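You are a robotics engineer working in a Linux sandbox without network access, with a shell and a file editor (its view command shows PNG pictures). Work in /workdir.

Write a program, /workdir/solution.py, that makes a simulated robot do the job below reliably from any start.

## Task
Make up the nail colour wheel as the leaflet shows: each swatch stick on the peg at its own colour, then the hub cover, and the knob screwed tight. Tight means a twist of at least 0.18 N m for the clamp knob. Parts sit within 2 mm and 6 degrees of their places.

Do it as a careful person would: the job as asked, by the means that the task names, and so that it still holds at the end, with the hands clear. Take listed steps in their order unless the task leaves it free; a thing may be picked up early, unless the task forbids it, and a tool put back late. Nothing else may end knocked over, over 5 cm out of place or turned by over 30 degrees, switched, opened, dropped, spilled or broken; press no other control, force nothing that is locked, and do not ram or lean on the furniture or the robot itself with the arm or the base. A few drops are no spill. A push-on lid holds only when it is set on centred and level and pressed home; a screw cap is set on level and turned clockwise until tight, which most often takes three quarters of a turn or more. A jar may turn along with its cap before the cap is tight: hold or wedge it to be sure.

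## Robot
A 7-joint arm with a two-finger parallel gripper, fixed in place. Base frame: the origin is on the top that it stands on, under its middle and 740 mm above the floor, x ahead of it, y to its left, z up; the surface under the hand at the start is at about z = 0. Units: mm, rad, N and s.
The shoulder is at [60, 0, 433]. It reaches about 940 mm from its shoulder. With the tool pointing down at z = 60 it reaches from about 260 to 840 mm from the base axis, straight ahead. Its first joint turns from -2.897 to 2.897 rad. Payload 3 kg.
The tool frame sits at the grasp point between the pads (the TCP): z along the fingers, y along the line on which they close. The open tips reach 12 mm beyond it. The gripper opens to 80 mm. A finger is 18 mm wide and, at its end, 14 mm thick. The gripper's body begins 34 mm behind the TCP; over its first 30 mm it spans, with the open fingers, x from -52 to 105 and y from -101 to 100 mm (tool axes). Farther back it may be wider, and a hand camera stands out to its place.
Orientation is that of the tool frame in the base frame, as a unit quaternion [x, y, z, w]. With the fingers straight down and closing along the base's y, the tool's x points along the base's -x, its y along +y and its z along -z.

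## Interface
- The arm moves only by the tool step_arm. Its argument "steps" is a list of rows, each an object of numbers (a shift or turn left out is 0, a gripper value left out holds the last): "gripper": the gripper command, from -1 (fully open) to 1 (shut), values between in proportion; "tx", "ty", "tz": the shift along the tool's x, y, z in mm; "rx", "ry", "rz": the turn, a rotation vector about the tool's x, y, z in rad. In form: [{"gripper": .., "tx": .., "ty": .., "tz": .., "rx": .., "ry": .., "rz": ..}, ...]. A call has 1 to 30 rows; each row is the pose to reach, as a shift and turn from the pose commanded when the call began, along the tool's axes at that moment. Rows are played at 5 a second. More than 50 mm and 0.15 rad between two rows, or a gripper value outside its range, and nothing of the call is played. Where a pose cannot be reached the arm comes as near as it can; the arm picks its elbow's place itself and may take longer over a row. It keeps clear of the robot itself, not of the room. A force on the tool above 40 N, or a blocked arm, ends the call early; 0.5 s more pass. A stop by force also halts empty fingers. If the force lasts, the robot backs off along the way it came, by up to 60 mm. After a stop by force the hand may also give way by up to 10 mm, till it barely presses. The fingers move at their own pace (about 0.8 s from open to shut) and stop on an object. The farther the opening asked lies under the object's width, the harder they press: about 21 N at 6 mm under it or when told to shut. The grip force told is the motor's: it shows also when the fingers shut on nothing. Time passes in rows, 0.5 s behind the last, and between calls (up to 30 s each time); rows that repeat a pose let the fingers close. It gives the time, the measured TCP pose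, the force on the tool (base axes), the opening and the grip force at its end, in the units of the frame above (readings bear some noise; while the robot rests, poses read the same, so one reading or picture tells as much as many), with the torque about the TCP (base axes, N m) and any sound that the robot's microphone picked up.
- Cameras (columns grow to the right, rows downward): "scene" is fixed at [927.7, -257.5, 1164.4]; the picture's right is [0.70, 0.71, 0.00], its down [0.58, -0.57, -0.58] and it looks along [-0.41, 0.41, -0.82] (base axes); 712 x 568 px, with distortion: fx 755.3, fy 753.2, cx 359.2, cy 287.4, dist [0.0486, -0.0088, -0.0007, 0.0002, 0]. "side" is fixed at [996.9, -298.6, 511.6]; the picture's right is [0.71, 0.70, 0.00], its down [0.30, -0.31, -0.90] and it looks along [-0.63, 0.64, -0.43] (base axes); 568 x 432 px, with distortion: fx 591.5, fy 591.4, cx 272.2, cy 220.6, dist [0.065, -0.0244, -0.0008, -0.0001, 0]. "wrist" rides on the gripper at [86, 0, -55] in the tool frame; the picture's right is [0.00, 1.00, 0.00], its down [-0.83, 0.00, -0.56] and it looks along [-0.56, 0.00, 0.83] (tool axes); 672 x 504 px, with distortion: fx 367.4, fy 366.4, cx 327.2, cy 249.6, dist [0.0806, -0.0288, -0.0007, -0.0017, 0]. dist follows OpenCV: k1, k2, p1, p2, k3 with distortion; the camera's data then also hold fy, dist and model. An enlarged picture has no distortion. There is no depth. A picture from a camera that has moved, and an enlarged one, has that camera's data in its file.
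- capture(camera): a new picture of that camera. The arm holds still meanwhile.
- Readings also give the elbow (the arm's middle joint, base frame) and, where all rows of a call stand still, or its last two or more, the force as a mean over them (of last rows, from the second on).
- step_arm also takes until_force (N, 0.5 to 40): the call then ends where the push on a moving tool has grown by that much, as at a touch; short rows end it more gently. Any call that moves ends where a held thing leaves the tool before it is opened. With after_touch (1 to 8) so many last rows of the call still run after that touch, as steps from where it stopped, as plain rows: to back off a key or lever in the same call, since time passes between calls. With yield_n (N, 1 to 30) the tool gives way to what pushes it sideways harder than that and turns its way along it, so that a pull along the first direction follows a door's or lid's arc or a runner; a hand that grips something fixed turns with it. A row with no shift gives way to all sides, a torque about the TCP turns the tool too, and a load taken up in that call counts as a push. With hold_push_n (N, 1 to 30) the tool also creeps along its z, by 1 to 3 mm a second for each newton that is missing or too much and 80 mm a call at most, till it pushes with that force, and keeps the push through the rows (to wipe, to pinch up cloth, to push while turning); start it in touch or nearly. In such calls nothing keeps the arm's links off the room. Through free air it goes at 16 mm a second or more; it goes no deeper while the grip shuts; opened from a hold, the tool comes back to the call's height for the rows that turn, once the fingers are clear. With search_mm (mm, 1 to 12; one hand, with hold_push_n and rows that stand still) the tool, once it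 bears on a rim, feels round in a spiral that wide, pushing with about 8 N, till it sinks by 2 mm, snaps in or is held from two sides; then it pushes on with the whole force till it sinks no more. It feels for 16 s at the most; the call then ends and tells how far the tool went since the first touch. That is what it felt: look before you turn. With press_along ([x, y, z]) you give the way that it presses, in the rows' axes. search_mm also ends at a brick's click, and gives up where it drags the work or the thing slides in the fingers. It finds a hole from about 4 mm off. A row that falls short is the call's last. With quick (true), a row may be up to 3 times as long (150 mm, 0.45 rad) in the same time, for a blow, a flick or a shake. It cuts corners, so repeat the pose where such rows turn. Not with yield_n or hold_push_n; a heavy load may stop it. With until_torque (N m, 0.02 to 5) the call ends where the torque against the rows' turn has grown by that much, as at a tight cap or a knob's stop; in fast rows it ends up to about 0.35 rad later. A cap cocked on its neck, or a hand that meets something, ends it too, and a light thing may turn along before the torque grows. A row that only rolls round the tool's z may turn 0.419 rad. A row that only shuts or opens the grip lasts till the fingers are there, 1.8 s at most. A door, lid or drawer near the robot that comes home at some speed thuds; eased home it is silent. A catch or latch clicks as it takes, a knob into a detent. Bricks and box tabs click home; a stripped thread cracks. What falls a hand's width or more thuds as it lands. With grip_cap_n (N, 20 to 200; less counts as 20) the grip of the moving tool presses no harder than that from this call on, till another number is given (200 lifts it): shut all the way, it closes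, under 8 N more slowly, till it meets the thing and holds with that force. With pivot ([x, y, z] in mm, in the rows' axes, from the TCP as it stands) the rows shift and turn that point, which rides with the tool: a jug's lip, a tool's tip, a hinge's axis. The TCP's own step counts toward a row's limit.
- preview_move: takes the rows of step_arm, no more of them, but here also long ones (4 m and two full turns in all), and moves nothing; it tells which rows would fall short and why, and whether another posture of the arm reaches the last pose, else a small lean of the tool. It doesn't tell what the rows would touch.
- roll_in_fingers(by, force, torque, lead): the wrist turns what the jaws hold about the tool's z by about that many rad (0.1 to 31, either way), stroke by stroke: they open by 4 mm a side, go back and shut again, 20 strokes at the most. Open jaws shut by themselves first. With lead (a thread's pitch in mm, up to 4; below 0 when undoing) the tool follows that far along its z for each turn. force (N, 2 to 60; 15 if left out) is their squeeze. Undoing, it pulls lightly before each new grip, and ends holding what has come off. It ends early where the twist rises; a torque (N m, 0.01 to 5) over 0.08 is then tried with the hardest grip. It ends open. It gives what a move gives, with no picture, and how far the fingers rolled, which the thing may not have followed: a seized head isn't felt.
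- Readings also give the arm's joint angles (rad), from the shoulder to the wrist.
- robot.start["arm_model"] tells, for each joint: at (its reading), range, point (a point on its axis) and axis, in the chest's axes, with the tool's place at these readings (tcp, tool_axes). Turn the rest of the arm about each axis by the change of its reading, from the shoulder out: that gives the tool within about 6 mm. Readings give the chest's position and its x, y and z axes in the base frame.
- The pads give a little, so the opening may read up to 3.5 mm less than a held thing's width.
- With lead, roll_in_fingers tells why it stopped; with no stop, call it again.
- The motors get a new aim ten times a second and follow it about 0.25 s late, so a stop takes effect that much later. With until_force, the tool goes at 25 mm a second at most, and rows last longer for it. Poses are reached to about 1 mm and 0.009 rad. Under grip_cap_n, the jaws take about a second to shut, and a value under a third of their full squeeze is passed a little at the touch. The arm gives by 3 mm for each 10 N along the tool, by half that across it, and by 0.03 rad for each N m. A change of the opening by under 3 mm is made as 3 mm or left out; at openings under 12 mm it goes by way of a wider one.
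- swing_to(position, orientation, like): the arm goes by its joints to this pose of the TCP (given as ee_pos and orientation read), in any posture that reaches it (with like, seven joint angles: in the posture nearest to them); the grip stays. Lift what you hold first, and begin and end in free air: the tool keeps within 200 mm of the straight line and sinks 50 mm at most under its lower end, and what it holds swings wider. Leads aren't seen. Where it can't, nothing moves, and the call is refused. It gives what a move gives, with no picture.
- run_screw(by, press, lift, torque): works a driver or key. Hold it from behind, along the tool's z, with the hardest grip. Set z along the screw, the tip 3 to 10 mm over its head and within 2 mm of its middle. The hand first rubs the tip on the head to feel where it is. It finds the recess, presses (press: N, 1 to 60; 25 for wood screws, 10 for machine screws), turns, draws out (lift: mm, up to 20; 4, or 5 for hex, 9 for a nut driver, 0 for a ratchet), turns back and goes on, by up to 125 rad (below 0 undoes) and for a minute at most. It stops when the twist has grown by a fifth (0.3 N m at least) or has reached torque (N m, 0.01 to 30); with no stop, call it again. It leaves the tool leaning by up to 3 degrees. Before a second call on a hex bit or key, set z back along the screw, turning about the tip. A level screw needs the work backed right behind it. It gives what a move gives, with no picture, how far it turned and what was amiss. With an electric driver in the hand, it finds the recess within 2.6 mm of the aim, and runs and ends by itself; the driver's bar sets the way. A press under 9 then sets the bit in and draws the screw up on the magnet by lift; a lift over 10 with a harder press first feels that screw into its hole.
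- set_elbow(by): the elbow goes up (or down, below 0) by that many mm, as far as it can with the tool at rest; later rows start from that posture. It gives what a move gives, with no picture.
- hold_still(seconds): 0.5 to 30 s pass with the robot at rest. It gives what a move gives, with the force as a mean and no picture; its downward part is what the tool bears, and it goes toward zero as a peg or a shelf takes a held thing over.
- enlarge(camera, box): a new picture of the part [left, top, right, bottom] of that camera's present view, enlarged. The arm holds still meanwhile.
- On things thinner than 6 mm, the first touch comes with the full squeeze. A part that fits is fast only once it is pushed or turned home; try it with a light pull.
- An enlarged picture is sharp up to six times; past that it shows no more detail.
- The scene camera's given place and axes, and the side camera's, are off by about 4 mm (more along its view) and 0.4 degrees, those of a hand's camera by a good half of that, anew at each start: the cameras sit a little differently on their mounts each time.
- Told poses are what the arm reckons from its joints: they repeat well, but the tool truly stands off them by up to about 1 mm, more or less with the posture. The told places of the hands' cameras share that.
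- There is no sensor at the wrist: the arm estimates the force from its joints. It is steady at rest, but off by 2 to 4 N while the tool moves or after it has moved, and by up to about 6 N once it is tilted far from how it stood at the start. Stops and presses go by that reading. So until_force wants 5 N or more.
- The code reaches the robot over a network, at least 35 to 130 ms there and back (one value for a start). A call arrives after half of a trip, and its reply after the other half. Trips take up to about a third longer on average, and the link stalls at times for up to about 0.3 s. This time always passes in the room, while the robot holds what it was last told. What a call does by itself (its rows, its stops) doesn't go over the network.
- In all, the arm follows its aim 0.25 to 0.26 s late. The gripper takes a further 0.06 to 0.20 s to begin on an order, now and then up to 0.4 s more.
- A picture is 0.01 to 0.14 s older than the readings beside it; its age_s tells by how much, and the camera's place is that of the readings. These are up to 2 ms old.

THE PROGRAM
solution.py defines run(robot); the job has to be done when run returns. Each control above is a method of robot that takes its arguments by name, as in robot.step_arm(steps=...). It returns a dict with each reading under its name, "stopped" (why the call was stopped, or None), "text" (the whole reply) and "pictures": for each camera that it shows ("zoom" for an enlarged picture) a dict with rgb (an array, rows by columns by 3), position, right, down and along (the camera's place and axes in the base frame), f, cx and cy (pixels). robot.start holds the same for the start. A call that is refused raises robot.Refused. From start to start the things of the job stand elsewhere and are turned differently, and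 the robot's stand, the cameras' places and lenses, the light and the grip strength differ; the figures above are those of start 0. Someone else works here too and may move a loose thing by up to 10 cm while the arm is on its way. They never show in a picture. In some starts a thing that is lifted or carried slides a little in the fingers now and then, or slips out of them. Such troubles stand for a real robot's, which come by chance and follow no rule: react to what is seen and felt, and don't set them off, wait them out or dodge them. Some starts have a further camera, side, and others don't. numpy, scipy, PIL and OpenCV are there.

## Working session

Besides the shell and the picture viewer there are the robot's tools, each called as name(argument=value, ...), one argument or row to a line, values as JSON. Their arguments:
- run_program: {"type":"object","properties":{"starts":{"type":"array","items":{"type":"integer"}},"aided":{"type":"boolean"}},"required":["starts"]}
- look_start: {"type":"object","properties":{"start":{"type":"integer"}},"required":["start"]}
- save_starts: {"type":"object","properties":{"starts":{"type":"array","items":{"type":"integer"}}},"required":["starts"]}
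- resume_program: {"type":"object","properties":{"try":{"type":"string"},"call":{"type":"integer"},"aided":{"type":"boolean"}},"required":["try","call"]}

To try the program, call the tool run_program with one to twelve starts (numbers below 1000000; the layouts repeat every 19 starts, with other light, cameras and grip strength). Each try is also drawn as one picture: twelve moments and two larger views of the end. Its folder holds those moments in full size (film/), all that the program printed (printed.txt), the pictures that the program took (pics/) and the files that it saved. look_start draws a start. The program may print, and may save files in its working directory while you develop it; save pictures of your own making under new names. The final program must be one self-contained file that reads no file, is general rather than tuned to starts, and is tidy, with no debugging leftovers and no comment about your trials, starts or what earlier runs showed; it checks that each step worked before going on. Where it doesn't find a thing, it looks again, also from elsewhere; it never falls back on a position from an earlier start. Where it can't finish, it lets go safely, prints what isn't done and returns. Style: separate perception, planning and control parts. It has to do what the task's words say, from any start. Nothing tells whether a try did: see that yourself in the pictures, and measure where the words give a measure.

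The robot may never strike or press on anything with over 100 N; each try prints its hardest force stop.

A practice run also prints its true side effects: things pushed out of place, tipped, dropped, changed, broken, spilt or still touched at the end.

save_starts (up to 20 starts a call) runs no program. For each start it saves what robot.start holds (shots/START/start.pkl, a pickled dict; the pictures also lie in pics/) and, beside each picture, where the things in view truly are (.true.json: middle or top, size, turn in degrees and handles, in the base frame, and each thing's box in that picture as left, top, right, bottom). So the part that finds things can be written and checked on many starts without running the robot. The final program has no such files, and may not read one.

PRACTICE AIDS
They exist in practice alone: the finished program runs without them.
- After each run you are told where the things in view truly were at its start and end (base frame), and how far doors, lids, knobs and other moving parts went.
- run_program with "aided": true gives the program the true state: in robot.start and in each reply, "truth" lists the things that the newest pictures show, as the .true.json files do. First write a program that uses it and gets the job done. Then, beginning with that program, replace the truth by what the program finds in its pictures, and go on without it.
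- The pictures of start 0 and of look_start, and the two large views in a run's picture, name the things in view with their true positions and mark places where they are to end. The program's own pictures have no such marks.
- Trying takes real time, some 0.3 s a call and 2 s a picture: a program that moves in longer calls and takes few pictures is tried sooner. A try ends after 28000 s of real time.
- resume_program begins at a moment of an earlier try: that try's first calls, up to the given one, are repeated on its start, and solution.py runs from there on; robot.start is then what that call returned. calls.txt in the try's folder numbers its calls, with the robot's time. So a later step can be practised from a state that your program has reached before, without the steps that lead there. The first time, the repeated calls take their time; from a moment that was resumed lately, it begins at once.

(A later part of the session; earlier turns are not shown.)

run_program(
  starts=[39,44,47,34,43,32,22,23,26,27,36,37],
  aided=true,
)

```text
start 39: the program ran to its end; ended at 849 s after 539 calls; force stops 0; side effects: none; picture: runs/033_start39/film.png
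truly, at the start (base frame, mm): colour wheel base middle [326.0, -100.0, 30.0], turned -67.0 degrees; swatch stick middle [418.0, 106.0, 34.0], turned 67.0 degrees; swatch stick middle [180.0, -254.0, 34.0], turned -141.0 degrees; swatch stick middle [523.0, 62.0, 34.0], turned 67.0 degrees; swatch stick middle [383.0, 121.0, 34.0], turned 67.0 degrees; swatch stick middle [228.0, -313.0, 34.0], turned -141.0 degrees; swatch stick middle [132.0, -195.0, 34.0], turned -141.0 degrees; swatch stick middle [488.0, 77.0, 34.0], turned 67.0 degrees; swatch stick middle [108.0, -166.0, 34.0], turned -141.0 degrees; swatch stick middle [558.0, 48.0, 34.0], turned 67.0 degrees; swatch stick middle [204.0, -283.0, 34.0], turned -141.0 degrees; swatch stick middle [453.0, 92.0, 34.0], turned 67.0 degrees; swatch stick middle [156.0, -225.0, 34.0], turned -141.0 degrees; hub cover middle [515.0, 191.0, 31.0], turned 67.0 degrees; clamp knob middle [67.0, -297.0, 31.0], turned 39.0 degrees; colour wheel parts board middle [491.0, 133.0, 16.0], turned -113.0 degrees
truly, at the end (base frame, mm): colour wheel base middle [319.0, -108.0, 30.0], turned -72.0 degrees; swatch stick middle [386.0, -87.0, 24.0], turned 17.0 degrees; swatch stick middle [387.0, -123.0, 24.0], turned -12.0 degrees; swatch stick middle [370.0, -154.0, 24.0], turned -42.0 degrees; swatch stick middle [340.0, -174.0, 24.0], turned -72.0 degrees; swatch stick middle [304.0, -176.0, 24.0], turned -102.0 degrees; swatch stick middle [272.0, -159.0, 24.0], turned -133.0 degrees; swatch stick middle [252.0, -129.0, 24.0], turned -162.0 degrees; swatch stick middle [251.0, -93.0, 24.0], turned 167.0 degrees; swatch stick middle [267.0, -61.0, 24.0], turned 137.0 degrees; swatch stick middle [297.0, -41.0, 24.0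], turned 108.0 degrees; swatch stick middle [334.0, -40.0, 24.0], turned 78.0 degrees; swatch stick middle [366.0, -56.0, 24.0], turned 48.0 degrees; hub cover middle [319.0, -107.0, 35.0], turned 18.0 degrees; clamp knob middle [319.0, -108.0, 56.0], turned 7.0 degrees; colour wheel leaflet middle [456.0, -328.0, 133.0], turned -128.0 degrees
224 pink: it has to be laid down and taken at another slant
309 black: the arm did not get there: out of reach
416 knob: the fingers did not close on it
537 the knob bore a twist of 0.28 N m
539 the wheel is made up

start 44: the program ran to its end; ended at 785 s after 494 calls; force stops 0; side effects: none; picture: runs/033_start44/film.png
truly, at the start (base frame, mm): colour wheel base middle [415.0, 280.0, 30.0], turned 11.0 degrees; swatch stick middle [190.0, 207.0, 34.0], turned 170.0 degrees; swatch stick middle [661.0, 313.0, 34.0], turned -12.0 degrees; swatch stick middle [210.0, 319.0, 34.0], turned 170.0 degrees; swatch stick middle [184.0, 170.0, 34.0], turned 170.0 degrees; swatch stick middle [677.0, 387.0, 34.0], turned -12.0 degrees; swatch stick middle [644.0, 238.0, 34.0], turned -12.0 degrees; swatch stick middle [203.0, 282.0, 34.0], turned 170.0 degrees; swatch stick middle [636.0, 201.0, 34.0], turned -12.0 degrees; swatch stick middle [216.0, 357.0, 34.0], turned 170.0 degrees; swatch stick middle [669.0, 350.0, 34.0], turned -12.0 degrees; swatch stick middle [197.0, 245.0, 34.0], turned 170.0 degrees; swatch stick middle [652.0, 276.0, 34.0], turned -12.0 degrees; hub cover middle [86.0, 283.0, 31.0], turned 170.0 degrees; clamp knob middle [765.0, 250.0, 31.0], turned 168.0 degrees
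truly, at the end (base frame, mm): colour wheel base middle [415.0, 282.0, 30.0], turned 9.0 degrees; swatch stick middle [404.0, 351.0, 24.0], turned 99.0 degrees; swatch stick middle [440.0, 347.0, 24.0], turned 69.0 degrees; swatch stick middle [469.0, 326.0, 24.0], turned 39.0 degrees; swatch stick middle [483.0, 293.0, 24.0], turned 9.0 degrees; swatch stick middle [480.0, 257.0, 24.0], turned -21.0 degrees; swatch stick middle [459.0, 227.0, 24.0], turned -51.0 degrees; swatch stick middle [426.0, 212.0, 24.0], turned -81.0 degrees; swatch stick middle [389.0, 216.0, 24.0], turned -111.0 degrees; swatch stick middle [360.0, 238.0, 24.0], turned -141.0 degrees; swatch stick middle [346.0, 270.0, 24.0], turned -171.0 degrees; swatch stick middle [349.0, 307.0, 24.0], turned 159.0 degrees; swatch stick middle [371.0, 336.0, 24.0], turned 129.0 degrees; hub cover middle [414.0, 281.0, 35.0], turned -87.0 degrees; clamp knob middle [415.0, 282.0, 56.0], turned 136.0 degrees; colour wheel parts board middle [148.0, 272.0, 16.0], turned -10.0 degrees
133 green: it did not go down into its seat
492 the knob bore a twist of 0.28 N m
494 the wheel is made up

start 47: the program ran to its end; ended at 753 s after 494 calls; force stops 0; side effects: none; picture: runs/033_start47/film.png
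truly, at the start (base frame, mm): colour wheel base middle [197.0, 436.0, 30.0], turned -138.0 degrees; swatch stick middle [93.0, 282.0, 34.0], turned -142.0 degrees; swatch stick middle [326.0, 598.0, 34.0], turned 54.0 degrees; swatch stick middle [23.0, 372.0, 34.0], turned -142.0 degrees; swatch stick middle [117.0, 252.0, 34.0], turned -142.0 degrees; swatch stick middle [264.0, 643.0, 34.0], turned 54.0 degrees; swatch stick middle [387.0, 553.0, 34.0], turned 54.0 degrees; swatch stick middle [47.0, 342.0, 34.0], turned -142.0 degrees; swatch stick middle [418.0, 531.0, 34.0], turned 54.0 degrees; swatch stick middle [0.0, 402.0, 34.0], turned -142.0 degrees; swatch stick middle [295.0, 620.0, 34.0], turned 54.0 degrees; swatch stick middle [70.0, 312.0, 34.0], turned -142.0 degrees; swatch stick middle [356.0, 576.0, 34.0], turned 54.0 degrees; hub cover middle [-33.0, 256.0, 31.0], turned -142.0 degrees; clamp knob middle [425.0, 668.0, 31.0], turned -126.0 degrees; colour wheel leaflet middle [-32.0, 626.0, 133.0], turned 43.0 degrees
truly, at the end (base frame, mm): colour wheel base middle [199.0, 427.0, 30.0], turned -146.0 degrees; swatch stick middle [239.0, 370.0, 24.0], turned -55.0 degrees; swatch stick middle [205.0, 357.0, 24.0], turned -85.0 degrees; swatch stick middle [169.0, 364.0, 24.0], turned -115.0 degrees; swatch stick middle [142.0, 388.0, 24.0], turned -145.0 degrees; swatch stick middle [130.0, 421.0, 24.0], turned -175.0 degrees; swatch stick middle [136.0, 457.0, 24.0], turned 155.0 degrees; swatch stick middle [160.0, 485.0, 24.0], turned 124.0 degrees; swatch stick middle [194.0, 497.0, 24.0], turned 94.0 degrees; swatch stick middle [230.0, 490.0, 24.0], turned 64.0 degrees; swatch stick middle [257.0, 467.0, 24.0], turned 34.0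 degrees; swatch stick middle [269.0, 432.0, 24.0], turned 4.0 degrees; swatch stick middle [263.0, 397.0, 24.0], turned -26.0 degrees; hub cover middle [199.0, 427.0, 35.0], turned -155.0 degrees; clamp knob middle [199.0, 427.0, 56.0], turned -173.0 degrees; colour wheel parts board middle [16.0, 294.0, 16.0], turned 38.0 degrees
133 green: it did not go down into its seat
492 the knob bore a twist of 0.31 N m
494 the wheel is made up

start 34: the program ran to its end; ended at 789 s after 482 calls; force stops 0; side effects: none; picture: runs/033_start34/film.png
truly, at the start (base frame, mm): colour wheel base middle [436.0, 268.0, 30.0], turned 27.0 degrees; swatch stick middle [252.0, 212.0, 34.0], turned -175.0 degrees; swatch stick middle [672.0, 296.0, 34.0], turned 17.0 degrees; swatch stick middle [242.0, 326.0, 34.0], turned -175.0 degrees; swatch stick middle [255.0, 174.0, 34.0], turned -175.0 degrees; swatch stick middle [650.0, 368.0, 34.0], turned 17.0 degrees; swatch stick middle [693.0, 223.0, 34.0], turned 17.0 degrees; swatch stick middle [245.0, 288.0, 34.0], turned -175.0 degrees; swatch stick middle [704.0, 186.0, 34.0], turned 17.0 degrees; swatch stick middle [239.0, 364.0, 34.0], turned -175.0 degrees; swatch stick middle [661.0, 332.0, 34.0], turned 17.0 degrees; swatch stick middle [248.0, 250.0, 34.0], turned -175.0 degrees; swatch stick middle [683.0, 259.0, 34.0], turned 17.0 degrees; hub cover middle [132.0, 259.0, 31.0], turned -175.0 degrees; clamp knob middle [793.0, 291.0, 31.0], turned -163.0 degrees
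truly, at the end (base frame, mm): colour wheel base middle [436.0, 265.0, 30.0], turned 27.0 degrees; swatch stick middle [405.0, 328.0, 24.0], turned 117.0 degrees; swatch stick middle [440.0, 335.0, 24.0], turned 87.0 degrees; swatch stick middle [474.0, 324.0, 24.0], turned 56.0 degrees; swatch stick middle [499.0, 297.0, 24.0], turned 26.0 degrees; swatch stick middle [506.0, 261.0, 24.0], turned -3.0 degrees; swatch stick middle [495.0, 227.0, 24.0], turned -34.0 degrees; swatch stick middle [468.0, 203.0, 24.0], turned -63.0 degrees; swatch stick middle [432.0, 196.0, 24.0], turned -93.0 degrees; swatch stick middle [398.0, 207.0, 24.0], turned -123.0 degrees; swatch stick middle [374.0, 234.0, 24.0], turned -153.0 degrees; swatch stick middle [367.0, 269.0, 24.0], turned 177.0 degrees; swatch stick middle [378.0, 303.0, 24.0], turned 147.0 degrees; hub cover middle [436.0, 265.0, 35.0], turned 179.0 degrees; clamp knob middle [436.0, 265.0, 56.0], turned -107.0 degrees; colour wheel parts board middle [194.0, 265.0, 16.0], turned 5.0 degrees
480 the knob bore a twist of 0.23 N m
482 the wheel is made up

start 43: the program ran to its end; ended at 763 s after 476 calls; force stops 0; side effects: none; picture: runs/033_start43/film.png
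truly, at the start (base frame, mm): colour wheel base middle [208.0, 517.0, 30.0], turned -126.0 degrees; swatch stick middle [163.0, 308.0, 34.0], turned -135.0 degrees; swatch stick middle [387.0, 638.0, 34.0], turned 40.0 degrees; swatch stick middle [82.0, 388.0, 34.0], turned -135.0 degrees; swatch stick middle [190.0, 281.0, 34.0], turned -135.0 degrees; swatch stick middle [338.0, 696.0, 34.0], turned 40.0 degrees; swatch stick middle [435.0, 580.0, 34.0], turned 40.0 degrees; swatch stick middle [109.0, 361.0, 34.0], turned -135.0 degrees; swatch stick middle [460.0, 550.0, 34.0], turned 40.0 degrees; swatch stick middle [55.0, 415.0, 34.0], turned -135.0 degrees; swatch stick middle [362.0, 667.0, 34.0], turned 40.0 degrees; swatch stick middle [136.0, 335.0, 34.0], turned -135.0 degrees; swatch stick middle [411.0, 609.0, 34.0], turned 40.0 degrees; hub cover middle [41.0, 266.0, 31.0], turned -135.0 degrees; clamp knob middle [500.0, 682.0, 31.0], turned -140.0 degrees; colour wheel leaflet middle [1.0, 643.0, 133.0], turned 37.0 degrees
truly, at the end (base frame, mm): colour wheel base middle [209.0, 516.0, 30.0], turned -128.0 degrees; swatch stick middle [264.0, 472.0, 24.0], turned -38.0 degrees; swatch stick middle [235.0, 451.0, 24.0], turned -68.0 degrees; swatch stick middle [199.0, 447.0, 24.0], turned -98.0 degrees; swatch stick middle [165.0, 461.0, 24.0], turned -129.0 degrees; swatch stick middle [144.0, 490.0, 24.0], turned -159.0 degrees; swatch stick middle [140.0, 527.0, 24.0], turned 171.0 degrees; swatch stick middle [155.0, 559.0, 24.0], turned 141.0 degrees; swatch stick middle [184.0, 581.0, 24.0], turned 112.0 degrees; swatch stick middle [219.0, 585.0, 24.0], turned 81.0 degrees; swatch stick middle [252.0, 571.0, 24.0], turned 52.0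 degrees; swatch stick middle [274.0, 542.0, 24.0], turned 22.0 degrees; swatch stick middle [278.0, 506.0, 24.0], turned -8.0 degrees; hub cover middle [208.0, 516.0, 35.0], turned -157.0 degrees; clamp knob middle [209.0, 516.0, 56.0], turned -113.0 degrees; colour wheel leaflet middle [1.0, 643.0, 133.0], turned 37.0 degrees
474 the knob bore a twist of 0.33 N m
476 the wheel is made up

start 32: the program ran to its end; ended at 744 s after 485 calls; force stops 0; side effects: none; picture: runs/033_start32/film.png
truly, at the start (base frame, mm): colour wheel base middle [453.0, 334.0, 30.0], turned 177.0 degrees; swatch stick middle [206.0, 241.0, 34.0], turned 174.0 degrees; swatch stick middle [630.0, 305.0, 34.0], turned 1.0 degrees; swatch stick middle [218.0, 355.0, 34.0], turned 174.0 degrees; swatch stick middle [203.0, 204.0, 34.0], turned 174.0 degrees; swatch stick middle [629.0, 381.0, 34.0], turned 1.0 degrees; swatch stick middle [631.0, 229.0, 34.0], turned 1.0 degrees; swatch stick middle [214.0, 317.0, 34.0], turned 174.0 degrees; swatch stick middle [632.0, 191.0, 34.0], turned 1.0 degrees; swatch stick middle [221.0, 393.0, 34.0], turned 174.0 degrees; swatch stick middle [629.0, 343.0, 34.0], turned 1.0 degrees; swatch stick middle [210.0, 279.0, 34.0], turned 174.0 degrees; swatch stick middle [631.0, 267.0, 34.0], turned 1.0 degrees; hub cover middle [97.0, 309.0, 31.0], turned 174.0 degrees; clamp knob middle [746.0, 268.0, 31.0], turned -179.0 degrees; colour wheel parts board middle [159.0, 303.0, 16.0], turned -6.0 degrees
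truly, at the end (base frame, mm): colour wheel base middle [459.0, 329.0, 30.0], turned 164.0 degrees; swatch stick middle [439.0, 261.0, 24.0], turned -106.0 degrees; swatch stick middle [408.0, 280.0, 24.0], turned -136.0 degrees; swatch stick middle [391.0, 312.0, 24.0], turned -166.0 degrees; swatch stick middle [392.0, 348.0, 24.0], turned 164.0 degrees; swatch stick middle [411.0, 379.0, 24.0], turned 134.0 degrees; swatch stick middle [442.0, 397.0, 24.0], turned 104.0 degrees; swatch stick middle [479.0, 396.0, 24.0], turned 73.0 degrees; swatch stick middle [509.0, 377.0, 24.0], turned 44.0 degrees; swatch stick middle [527.0, 345.0, 24.0], turned 14.0 degrees; swatch stick middle [526.0, 310.0, 24.0], turned -16.0 degrees; swatch stick middle [508.0, 278.0, 24.0], turned -46.0 degrees; swatch stick middle [476.0, 261.0, 24.0], turned -76.0 degrees; hub cover middle [458.0, 328.0, 35.0], turned -92.0 degrees; clamp knob middle [459.0, 329.0, 56.0], turned 136.0 degrees; colour wheel leaflet middle [402.0, 564.0, 133.0], turned 0.0 degrees
474 tightening: the wheel was not seen where it had been
483 the knob bore a twist of 0.40 N m
485 the wheel is made up

start 22: the program ran to its end; ended at 727 s after 474 calls; force stops 0; side effects: none; picture: runs/033_start22/film.png
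truly, at the start (base frame, mm): colour wheel base middle [432.0, 299.0, 30.0], turned 8.0 degrees; swatch stick middle [210.0, 240.0, 34.0], turned 174.0 degrees; swatch stick middle [643.0, 290.0, 34.0], turned 6.0 degrees; swatch stick middle [221.0, 353.0, 34.0], turned 174.0 degrees; swatch stick middle [206.0, 202.0, 34.0], turned 174.0 degrees; swatch stick middle [636.0, 366.0, 34.0], turned 6.0 degrees; swatch stick middle [651.0, 215.0, 34.0], turned 6.0 degrees; swatch stick middle [218.0, 315.0, 34.0], turned 174.0 degrees; swatch stick middle [655.0, 177.0, 34.0], turned 6.0 degrees; swatch stick middle [225.0, 391.0, 34.0], turned 174.0 degrees; swatch stick middle [640.0, 328.0, 34.0], turned 6.0 degrees; swatch stick middle [214.0, 277.0, 34.0], turned 174.0 degrees; swatch stick middle [647.0, 253.0, 34.0], turned 6.0 degrees; hub cover middle [101.0, 308.0, 31.0], turned 174.0 degrees; clamp knob middle [762.0, 264.0, 31.0], turned -174.0 degrees; colour wheel parts board middle [163.0, 302.0, 16.0], turned -6.0 degrees
truly, at the end (base frame, mm): colour wheel base middle [427.0, 297.0, 30.0], turned 5.0 degrees; swatch stick middle [422.0, 367.0, 24.0], turned 95.0 degrees; swatch stick middle [457.0, 360.0, 24.0], turned 65.0 degrees; swatch stick middle [484.0, 337.0, 24.0], turned 35.0 degrees; swatch stick middle [496.0, 303.0, 24.0], turned 5.0 degrees; swatch stick middle [490.0, 268.0, 24.0], turned -25.0 degrees; swatch stick middle [467.0, 239.0, 24.0], turned -55.0 degrees; swatch stick middle [433.0, 227.0, 24.0], turned -85.0 degrees; swatch stick middle [398.0, 234.0, 24.0], turned -115.0 degrees; swatch stick middle [370.0, 257.0, 24.0], turned -145.0 degrees; swatch stick middle [357.0, 291.0, 24.0], turned -175.0 degrees; swatch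 stick middle [364.0, 326.0, 24.0], turned 155.0 degrees; swatch stick middle [387.0, 354.0, 24.0], turned 125.0 degrees; hub cover middle [426.0, 297.0, 35.0], turned -82.0 degrees; clamp knob middle [427.0, 297.0, 56.0], turned 157.0 degrees; colour wheel leaflet middle [470.0, 569.0, 133.0], turned 2.0 degrees
472 the knob bore a twist of 0.25 N m
474 the wheel is made up

start 23: the program ran to its end; ended at 770 s after 475 calls; force stops 0; side effects: none; picture: runs/033_start23/film.png
truly, at the start (base frame, mm): colour wheel base middle [440.0, 283.0, 30.0], turned 137.0 degrees; swatch stick middle [201.0, 240.0, 34.0], turned 174.0 degrees; swatch stick middle [649.0, 302.0, 34.0], turned 1.0 degrees; swatch stick middle [214.0, 353.0, 34.0], turned 174.0 degrees; swatch stick middle [197.0, 202.0, 34.0], turned 174.0 degrees; swatch stick middle [647.0, 378.0, 34.0], turned 1.0 degrees; swatch stick middle [650.0, 226.0, 34.0], turned 1.0 degrees; swatch stick middle [210.0, 315.0, 34.0], turned 174.0 degrees; swatch stick middle [650.0, 188.0, 34.0], turned 1.0 degrees; swatch stick middle [218.0, 391.0, 34.0], turned 174.0 degrees; swatch stick middle [648.0, 340.0, 34.0], turned 1.0 degrees; swatch stick middle [205.0, 278.0, 34.0], turned 174.0 degrees; swatch stick middle [649.0, 264.0, 34.0], turned 1.0 degrees; hub cover middle [93.0, 309.0, 31.0], turned 174.0 degrees; clamp knob middle [764.0, 265.0, 31.0], turned -179.0 degrees; colour wheel parts board middle [702.0, 284.0, 16.0], turned 1.0 degrees
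truly, at the end (base frame, mm): colour wheel base middle [439.0, 279.0, 30.0], turned 136.0 degrees; swatch stick middle [390.0, 229.0, 24.0], turned -134.0 degrees; swatch stick middle [372.0, 261.0, 24.0], turned -164.0 degrees; swatch stick middle [371.0, 296.0, 24.0], turned 166.0 degrees; swatch stick middle [389.0, 328.0, 24.0], turned 136.0 degrees; swatch stick middle [420.0, 347.0, 24.0], turned 106.0 degrees; swatch stick middle [456.0, 347.0, 24.0], turned 76.0 degrees; swatch stick middle [487.0, 329.0, 24.0], turned 46.0 degrees; swatch stick middle [506.0, 299.0, 24.0], turned 16.0 degrees; swatch stick middle [507.0, 262.0, 24.0], turned -14.0 degrees; swatch stick middle [489.0, 231.0, 24.0], turned -44.0 degrees; swatch stick middle [458.0, 212.0, 24.0], turned -74.0 degrees; swatch stick middle [421.0, 212.0, 24.0], turned -104.0 degrees; hub cover middle [438.0, 279.0, 35.0], turned -85.0 degrees; clamp knob middle [439.0, 279.0, 56.0], turned 150.0 degrees; colour wheel leaflet middle [453.0, 572.0, 133.0], turned -2.0 degrees
473 the knob bore a twist of 0.28 N m
475 the wheel is made up

start 26: the program ran to its end; ended at 843 s after 500 calls; force stops 0; side effects: none; picture: runs/033_start26/film.png
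truly, at the start (base frame, mm): colour wheel base middle [398.0, 335.0, 30.0], turned -82.0 degrees; swatch stick middle [219.0, 248.0, 34.0], turned -168.0 degrees; swatch stick middle [576.0, 304.0, 34.0], turned 3.0 degrees; swatch stick middle [194.0, 359.0, 34.0], turned -168.0 degrees; swatch stick middle [227.0, 211.0, 34.0], turned -168.0 degrees; swatch stick middle [572.0, 380.0, 34.0], turned 3.0 degrees; swatch stick middle [580.0, 229.0, 34.0], turned 3.0 degrees; swatch stick middle [202.0, 322.0, 34.0], turned -168.0 degrees; swatch stick middle [582.0, 191.0, 34.0], turned 3.0 degrees; swatch stick middle [186.0, 396.0, 34.0], turned -168.0 degrees; swatch stick middle [574.0, 342.0, 34.0], turned 3.0 degrees; swatch stick middle [211.0, 285.0, 34.0], turned -168.0 degrees; swatch stick middle [578.0, 267.0, 34.0], turned 3.0 degrees; hub cover middle [94.0, 279.0, 31.0], turned -168.0 degrees; clamp knob middle [693.0, 272.0, 31.0], turned -177.0 degrees; colour wheel parts board middle [630.0, 288.0, 16.0], turned 3.0 degrees
truly, at the end (base frame, mm): colour wheel base middle [395.0, 321.0, 30.0], turned -84.0 degrees; swatch stick middle [465.0, 329.0, 24.0], turned 6.0 degrees; swatch stick middle [459.0, 293.0, 24.0], turned -24.0 degrees; swatch stick middle [437.0, 265.0, 24.0], turned -54.0 degrees; swatch stick middle [403.0, 252.0, 24.0], turned -84.0 degrees; swatch stick middle [367.0, 257.0, 24.0], turned -114.0 degrees; swatch stick middle [339.0, 280.0, 24.0], turned -144.0 degrees; swatch stick middle [326.0, 313.0, 24.0], turned -174.0 degrees; swatch stick middle [331.0, 349.0, 24.0], turned 156.0 degrees; swatch stick middle [354.0, 377.0, 24.0], turned 126.0 degrees; swatch stick middle [387.0, 390.0, 24.0], turned 97.0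 degrees; swatch stick middle [424.0, 384.0, 24.0], turned 66.0 degrees; swatch stick middle [451.0, 363.0, 24.0], turned 37.0 degrees; hub cover middle [395.0, 321.0, 35.0], turned -29.0 degrees; clamp knob middle [395.0, 321.0, 56.0], turned 152.0 degrees; colour wheel leaflet middle [455.0, 568.0, 133.0], turned 2.0 degrees
149 teal: the arm did not get there: stopped in row 4: the held thing left the tool; the commanded pose is now the measured one
498 the knob bore a twist of 0.38 N m
500 the wheel is made up

start 27: the program ran to its end; ended at 585 s after 385 calls; force stops 1, the hardest at 40 N; side effects: none; picture: runs/033_start27/film.png
truly, at the start (base frame, mm): colour wheel base middle [430.0, 320.0, 30.0], turned 23.0 degrees; swatch stick middle [223.0, 211.0, 34.0], turned 178.0 degrees; swatch stick middle [636.0, 302.0, 34.0], turned -11.0 degrees; swatch stick middle [226.0, 325.0, 34.0], turned 178.0 degrees; swatch stick middle [222.0, 173.0, 34.0], turned 178.0 degrees; swatch stick middle [651.0, 376.0, 34.0], turned -11.0 degrees; swatch stick middle [621.0, 227.0, 34.0], turned -11.0 degrees; swatch stick middle [225.0, 287.0, 34.0], turned 178.0 degrees; swatch stick middle [613.0, 190.0, 34.0], turned -11.0 degrees; swatch stick middle [227.0, 363.0, 34.0], turned 178.0 degrees; swatch stick middle [643.0, 339.0, 34.0], turned -11.0 degrees; swatch stick middle [224.0, 249.0, 34.0], turned 178.0 degrees; swatch stick middle [628.0, 265.0, 34.0], turned -11.0 degrees; hub cover middle [109.0, 272.0, 31.0], turned 178.0 degrees; clamp knob middle [741.0, 241.0, 31.0], turned 169.0 degrees; colour wheel leaflet middle [517.0, 576.0, 133.0], turned 1.0 degrees
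truly, at the end (base frame, mm): colour wheel base middle [430.0, 320.0, 30.0], turned 23.0 degrees; swatch stick middle [402.0, 384.0, 24.0], turned 113.0 degrees; swatch stick middle [438.0, 389.0, 24.0], turned 83.0 degrees; swatch stick middle [471.0, 375.0, 24.0], turned 53.0 degrees; swatch stick middle [494.0, 348.0, 24.0], turned 24.0 degrees; swatch stick middle [499.0, 312.0, 24.0], turned -7.0 degrees; swatch stick middle [486.0, 278.0, 24.0], turned -37.0 degrees; swatch stick middle [458.0, 255.0, 24.0], turned -67.0 degrees; swatch stick middle [422.0, 250.0, 24.0], turned -97.0 degrees; swatch stick middle [388.0, 263.0, 24.0], turned -127.0 degrees; swatch stick middle [366.0, 292.0, 24.0], turned -156.0 degrees; swatch stick middle [360.0, 327.0, 24.0], turned 173.0 degrees; swatch stick middle [374.0, 361.0, 24.0], turned 143.0 degrees; hub cover middle [108.0, 320.0, 31.0], turned 179.0 degrees; clamp knob middle [741.0, 241.0, 31.0], turned 169.0 degrees; colour wheel parts board middle [171.0, 270.0, 16.0], turned -2.0 degrees
372 cover: the arm did not get there: out of reach
373 cover: the arm did not get there: out of reach
374 cover: the arm did not get there: out of reach
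375 cover: the arm did not get there: out of reach
376 cover: the arm did not get there: out of reach
377 cover: the arm did not get there: out of reach
378 cover: the arm did not get there: out of reach
379 cover: the arm did not get there: out of reach
383 cover: the arm did not get there: out of reach
385 not done: putting on the cover, putting on the knob, tightening the knob

start 36: the program ran to its end; ended at 783 s after 504 calls; force stops 0; side effects: none; picture: runs/033_start36/film.png
truly, at the start (base frame, mm): colour wheel base middle [447.0, 314.0, 30.0], turned -66.0 degrees; swatch stick middle [203.0, 189.0, 34.0], turned 173.0 degrees; swatch stick middle [648.0, 294.0, 34.0], turned 9.0 degrees; swatch stick middle [218.0, 302.0, 34.0], turned 173.0 degrees; swatch stick middle [198.0, 151.0, 34.0], turned 173.0 degrees; swatch stick middle [636.0, 369.0, 34.0], turned 9.0 degrees; swatch stick middle [660.0, 219.0, 34.0], turned 9.0 degrees; swatch stick middle [213.0, 264.0, 34.0], turned 173.0 degrees; swatch stick middle [666.0, 182.0, 34.0], turned 9.0 degrees; swatch stick middle [223.0, 339.0, 34.0], turned 173.0 degrees; swatch stick middle [642.0, 332.0, 34.0], turned 9.0 degrees; swatch stick middle [208.0, 226.0, 34.0], turned 173.0 degrees; swatch stick middle [654.0, 257.0, 34.0], turned 9.0 degrees; hub cover middle [96.0, 260.0, 31.0], turned 173.0 degrees; clamp knob middle [768.0, 274.0, 31.0], turned -171.0 degrees
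truly, at the end (base frame, mm): colour wheel base middle [451.0, 304.0, 30.0], turned -66.0 degrees; swatch stick middle [515.0, 332.0, 24.0], turned 24.0 degrees; swatch stick middle [520.0, 297.0, 24.0], turned -6.0 degrees; swatch stick middle [508.0, 263.0, 24.0], turned -36.0 degrees; swatch stick middle [479.0, 240.0, 24.0], turned -66.0 degrees; swatch stick middle [444.0, 234.0, 24.0], turned -96.0 degrees; swatch stick middle [410.0, 247.0, 24.0], turned -126.0 degrees; swatch stick middle [387.0, 275.0, 24.0], turned -156.0 degrees; swatch stick middle [381.0, 311.0, 24.0], turned 174.0 degrees; swatch stick middle [394.0, 345.0, 24.0], turned 144.0 degrees; swatch stick middle [422.0, 368.0, 24.0], turned 114.0 degrees; swatch stick middle [458.0, 373.0, 24.0], turned 84.0 degrees; swatch stick middle [492.0, 360.0, 24.0], turned 54.0 degrees; hub cover middle [451.0, 304.0, 35.0], turned 128.0 degrees; clamp knob middle [451.0, 304.0, 56.0], turned 162.0 degrees; colour wheel leaflet middle [472.0, 560.0, 133.0], turned -5.0 degrees
502 the knob bore a twist of 0.24 N m
504 the wheel is made up

start 37: the program ran to its end; ended at 781 s after 480 calls; force stops 0; side effects: none; picture: runs/033_start37/film.png
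truly, at the start (base frame, mm): colour wheel base middle [490.0, 224.0, 30.0], turned 78.0 degrees; swatch stick middle [265.0, 162.0, 34.0], turned 161.0 degrees; swatch stick middle [724.0, 265.0, 34.0], turned -18.0 degrees; swatch stick middle [301.0, 270.0, 34.0], turned 161.0 degrees; swatch stick middle [253.0, 126.0, 34.0], turned 161.0 degrees; swatch stick middle [748.0, 337.0, 34.0], turned -18.0 degrees; swatch stick middle [701.0, 193.0, 34.0], turned -18.0 degrees; swatch stick middle [289.0, 234.0, 34.0], turned 161.0 degrees; swatch stick middle [689.0, 157.0, 34.0], turned -18.0 degrees; swatch stick middle [313.0, 306.0, 34.0], turned 161.0 degrees; swatch stick middle [736.0, 301.0, 34.0], turned -18.0 degrees; swatch stick middle [277.0, 198.0, 34.0], turned 161.0 degrees; swatch stick middle [713.0, 229.0, 34.0], turned -18.0 degrees; hub cover middle [174.0, 253.0, 31.0], turned 161.0 degrees; clamp knob middle [822.0, 192.0, 31.0], turned 162.0 degrees; colour wheel leaflet middle [349.0, 504.0, 133.0], turned 0.0 degrees
truly, at the end (base frame, mm): colour wheel base middle [491.0, 225.0, 30.0], turned 77.0 degrees; swatch stick middle [423.0, 241.0, 24.0], turned 166.0 degrees; swatch stick middle [440.0, 273.0, 24.0], turned 136.0 degrees; swatch stick middle [470.0, 292.0, 24.0], turned 107.0 degrees; swatch stick middle [507.0, 293.0, 24.0], turned 77.0 degrees; swatch stick middle [539.0, 276.0, 24.0], turned 46.0 degrees; swatch stick middle [558.0, 245.0, 24.0], turned 17.0 degrees; swatch stick middle [559.0, 209.0, 24.0], turned -14.0 degrees; swatch stick middle [542.0, 177.0, 24.0], turned -43.0 degrees; swatch stick middle [511.0, 158.0, 24.0], turned -73.0 degrees; swatch stick middle [475.0, 157.0, 24.0], turned -104.0 degrees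; swatch stick middle [443.0, 174.0, 24.0], turned -134.0 degrees; swatch stick middle [424.0, 205.0, 24.0], turned -163.0 degrees; hub cover middle [491.0, 225.0, 35.0], turned 98.0 degrees; clamp knob middle [491.0, 225.0, 56.0], turned -173.0 degrees; colour wheel parts board middle [233.0, 233.0, 16.0], turned -19.0 degrees
478 the knob bore a twist of 0.23 N m
480 the wheel is made up
```

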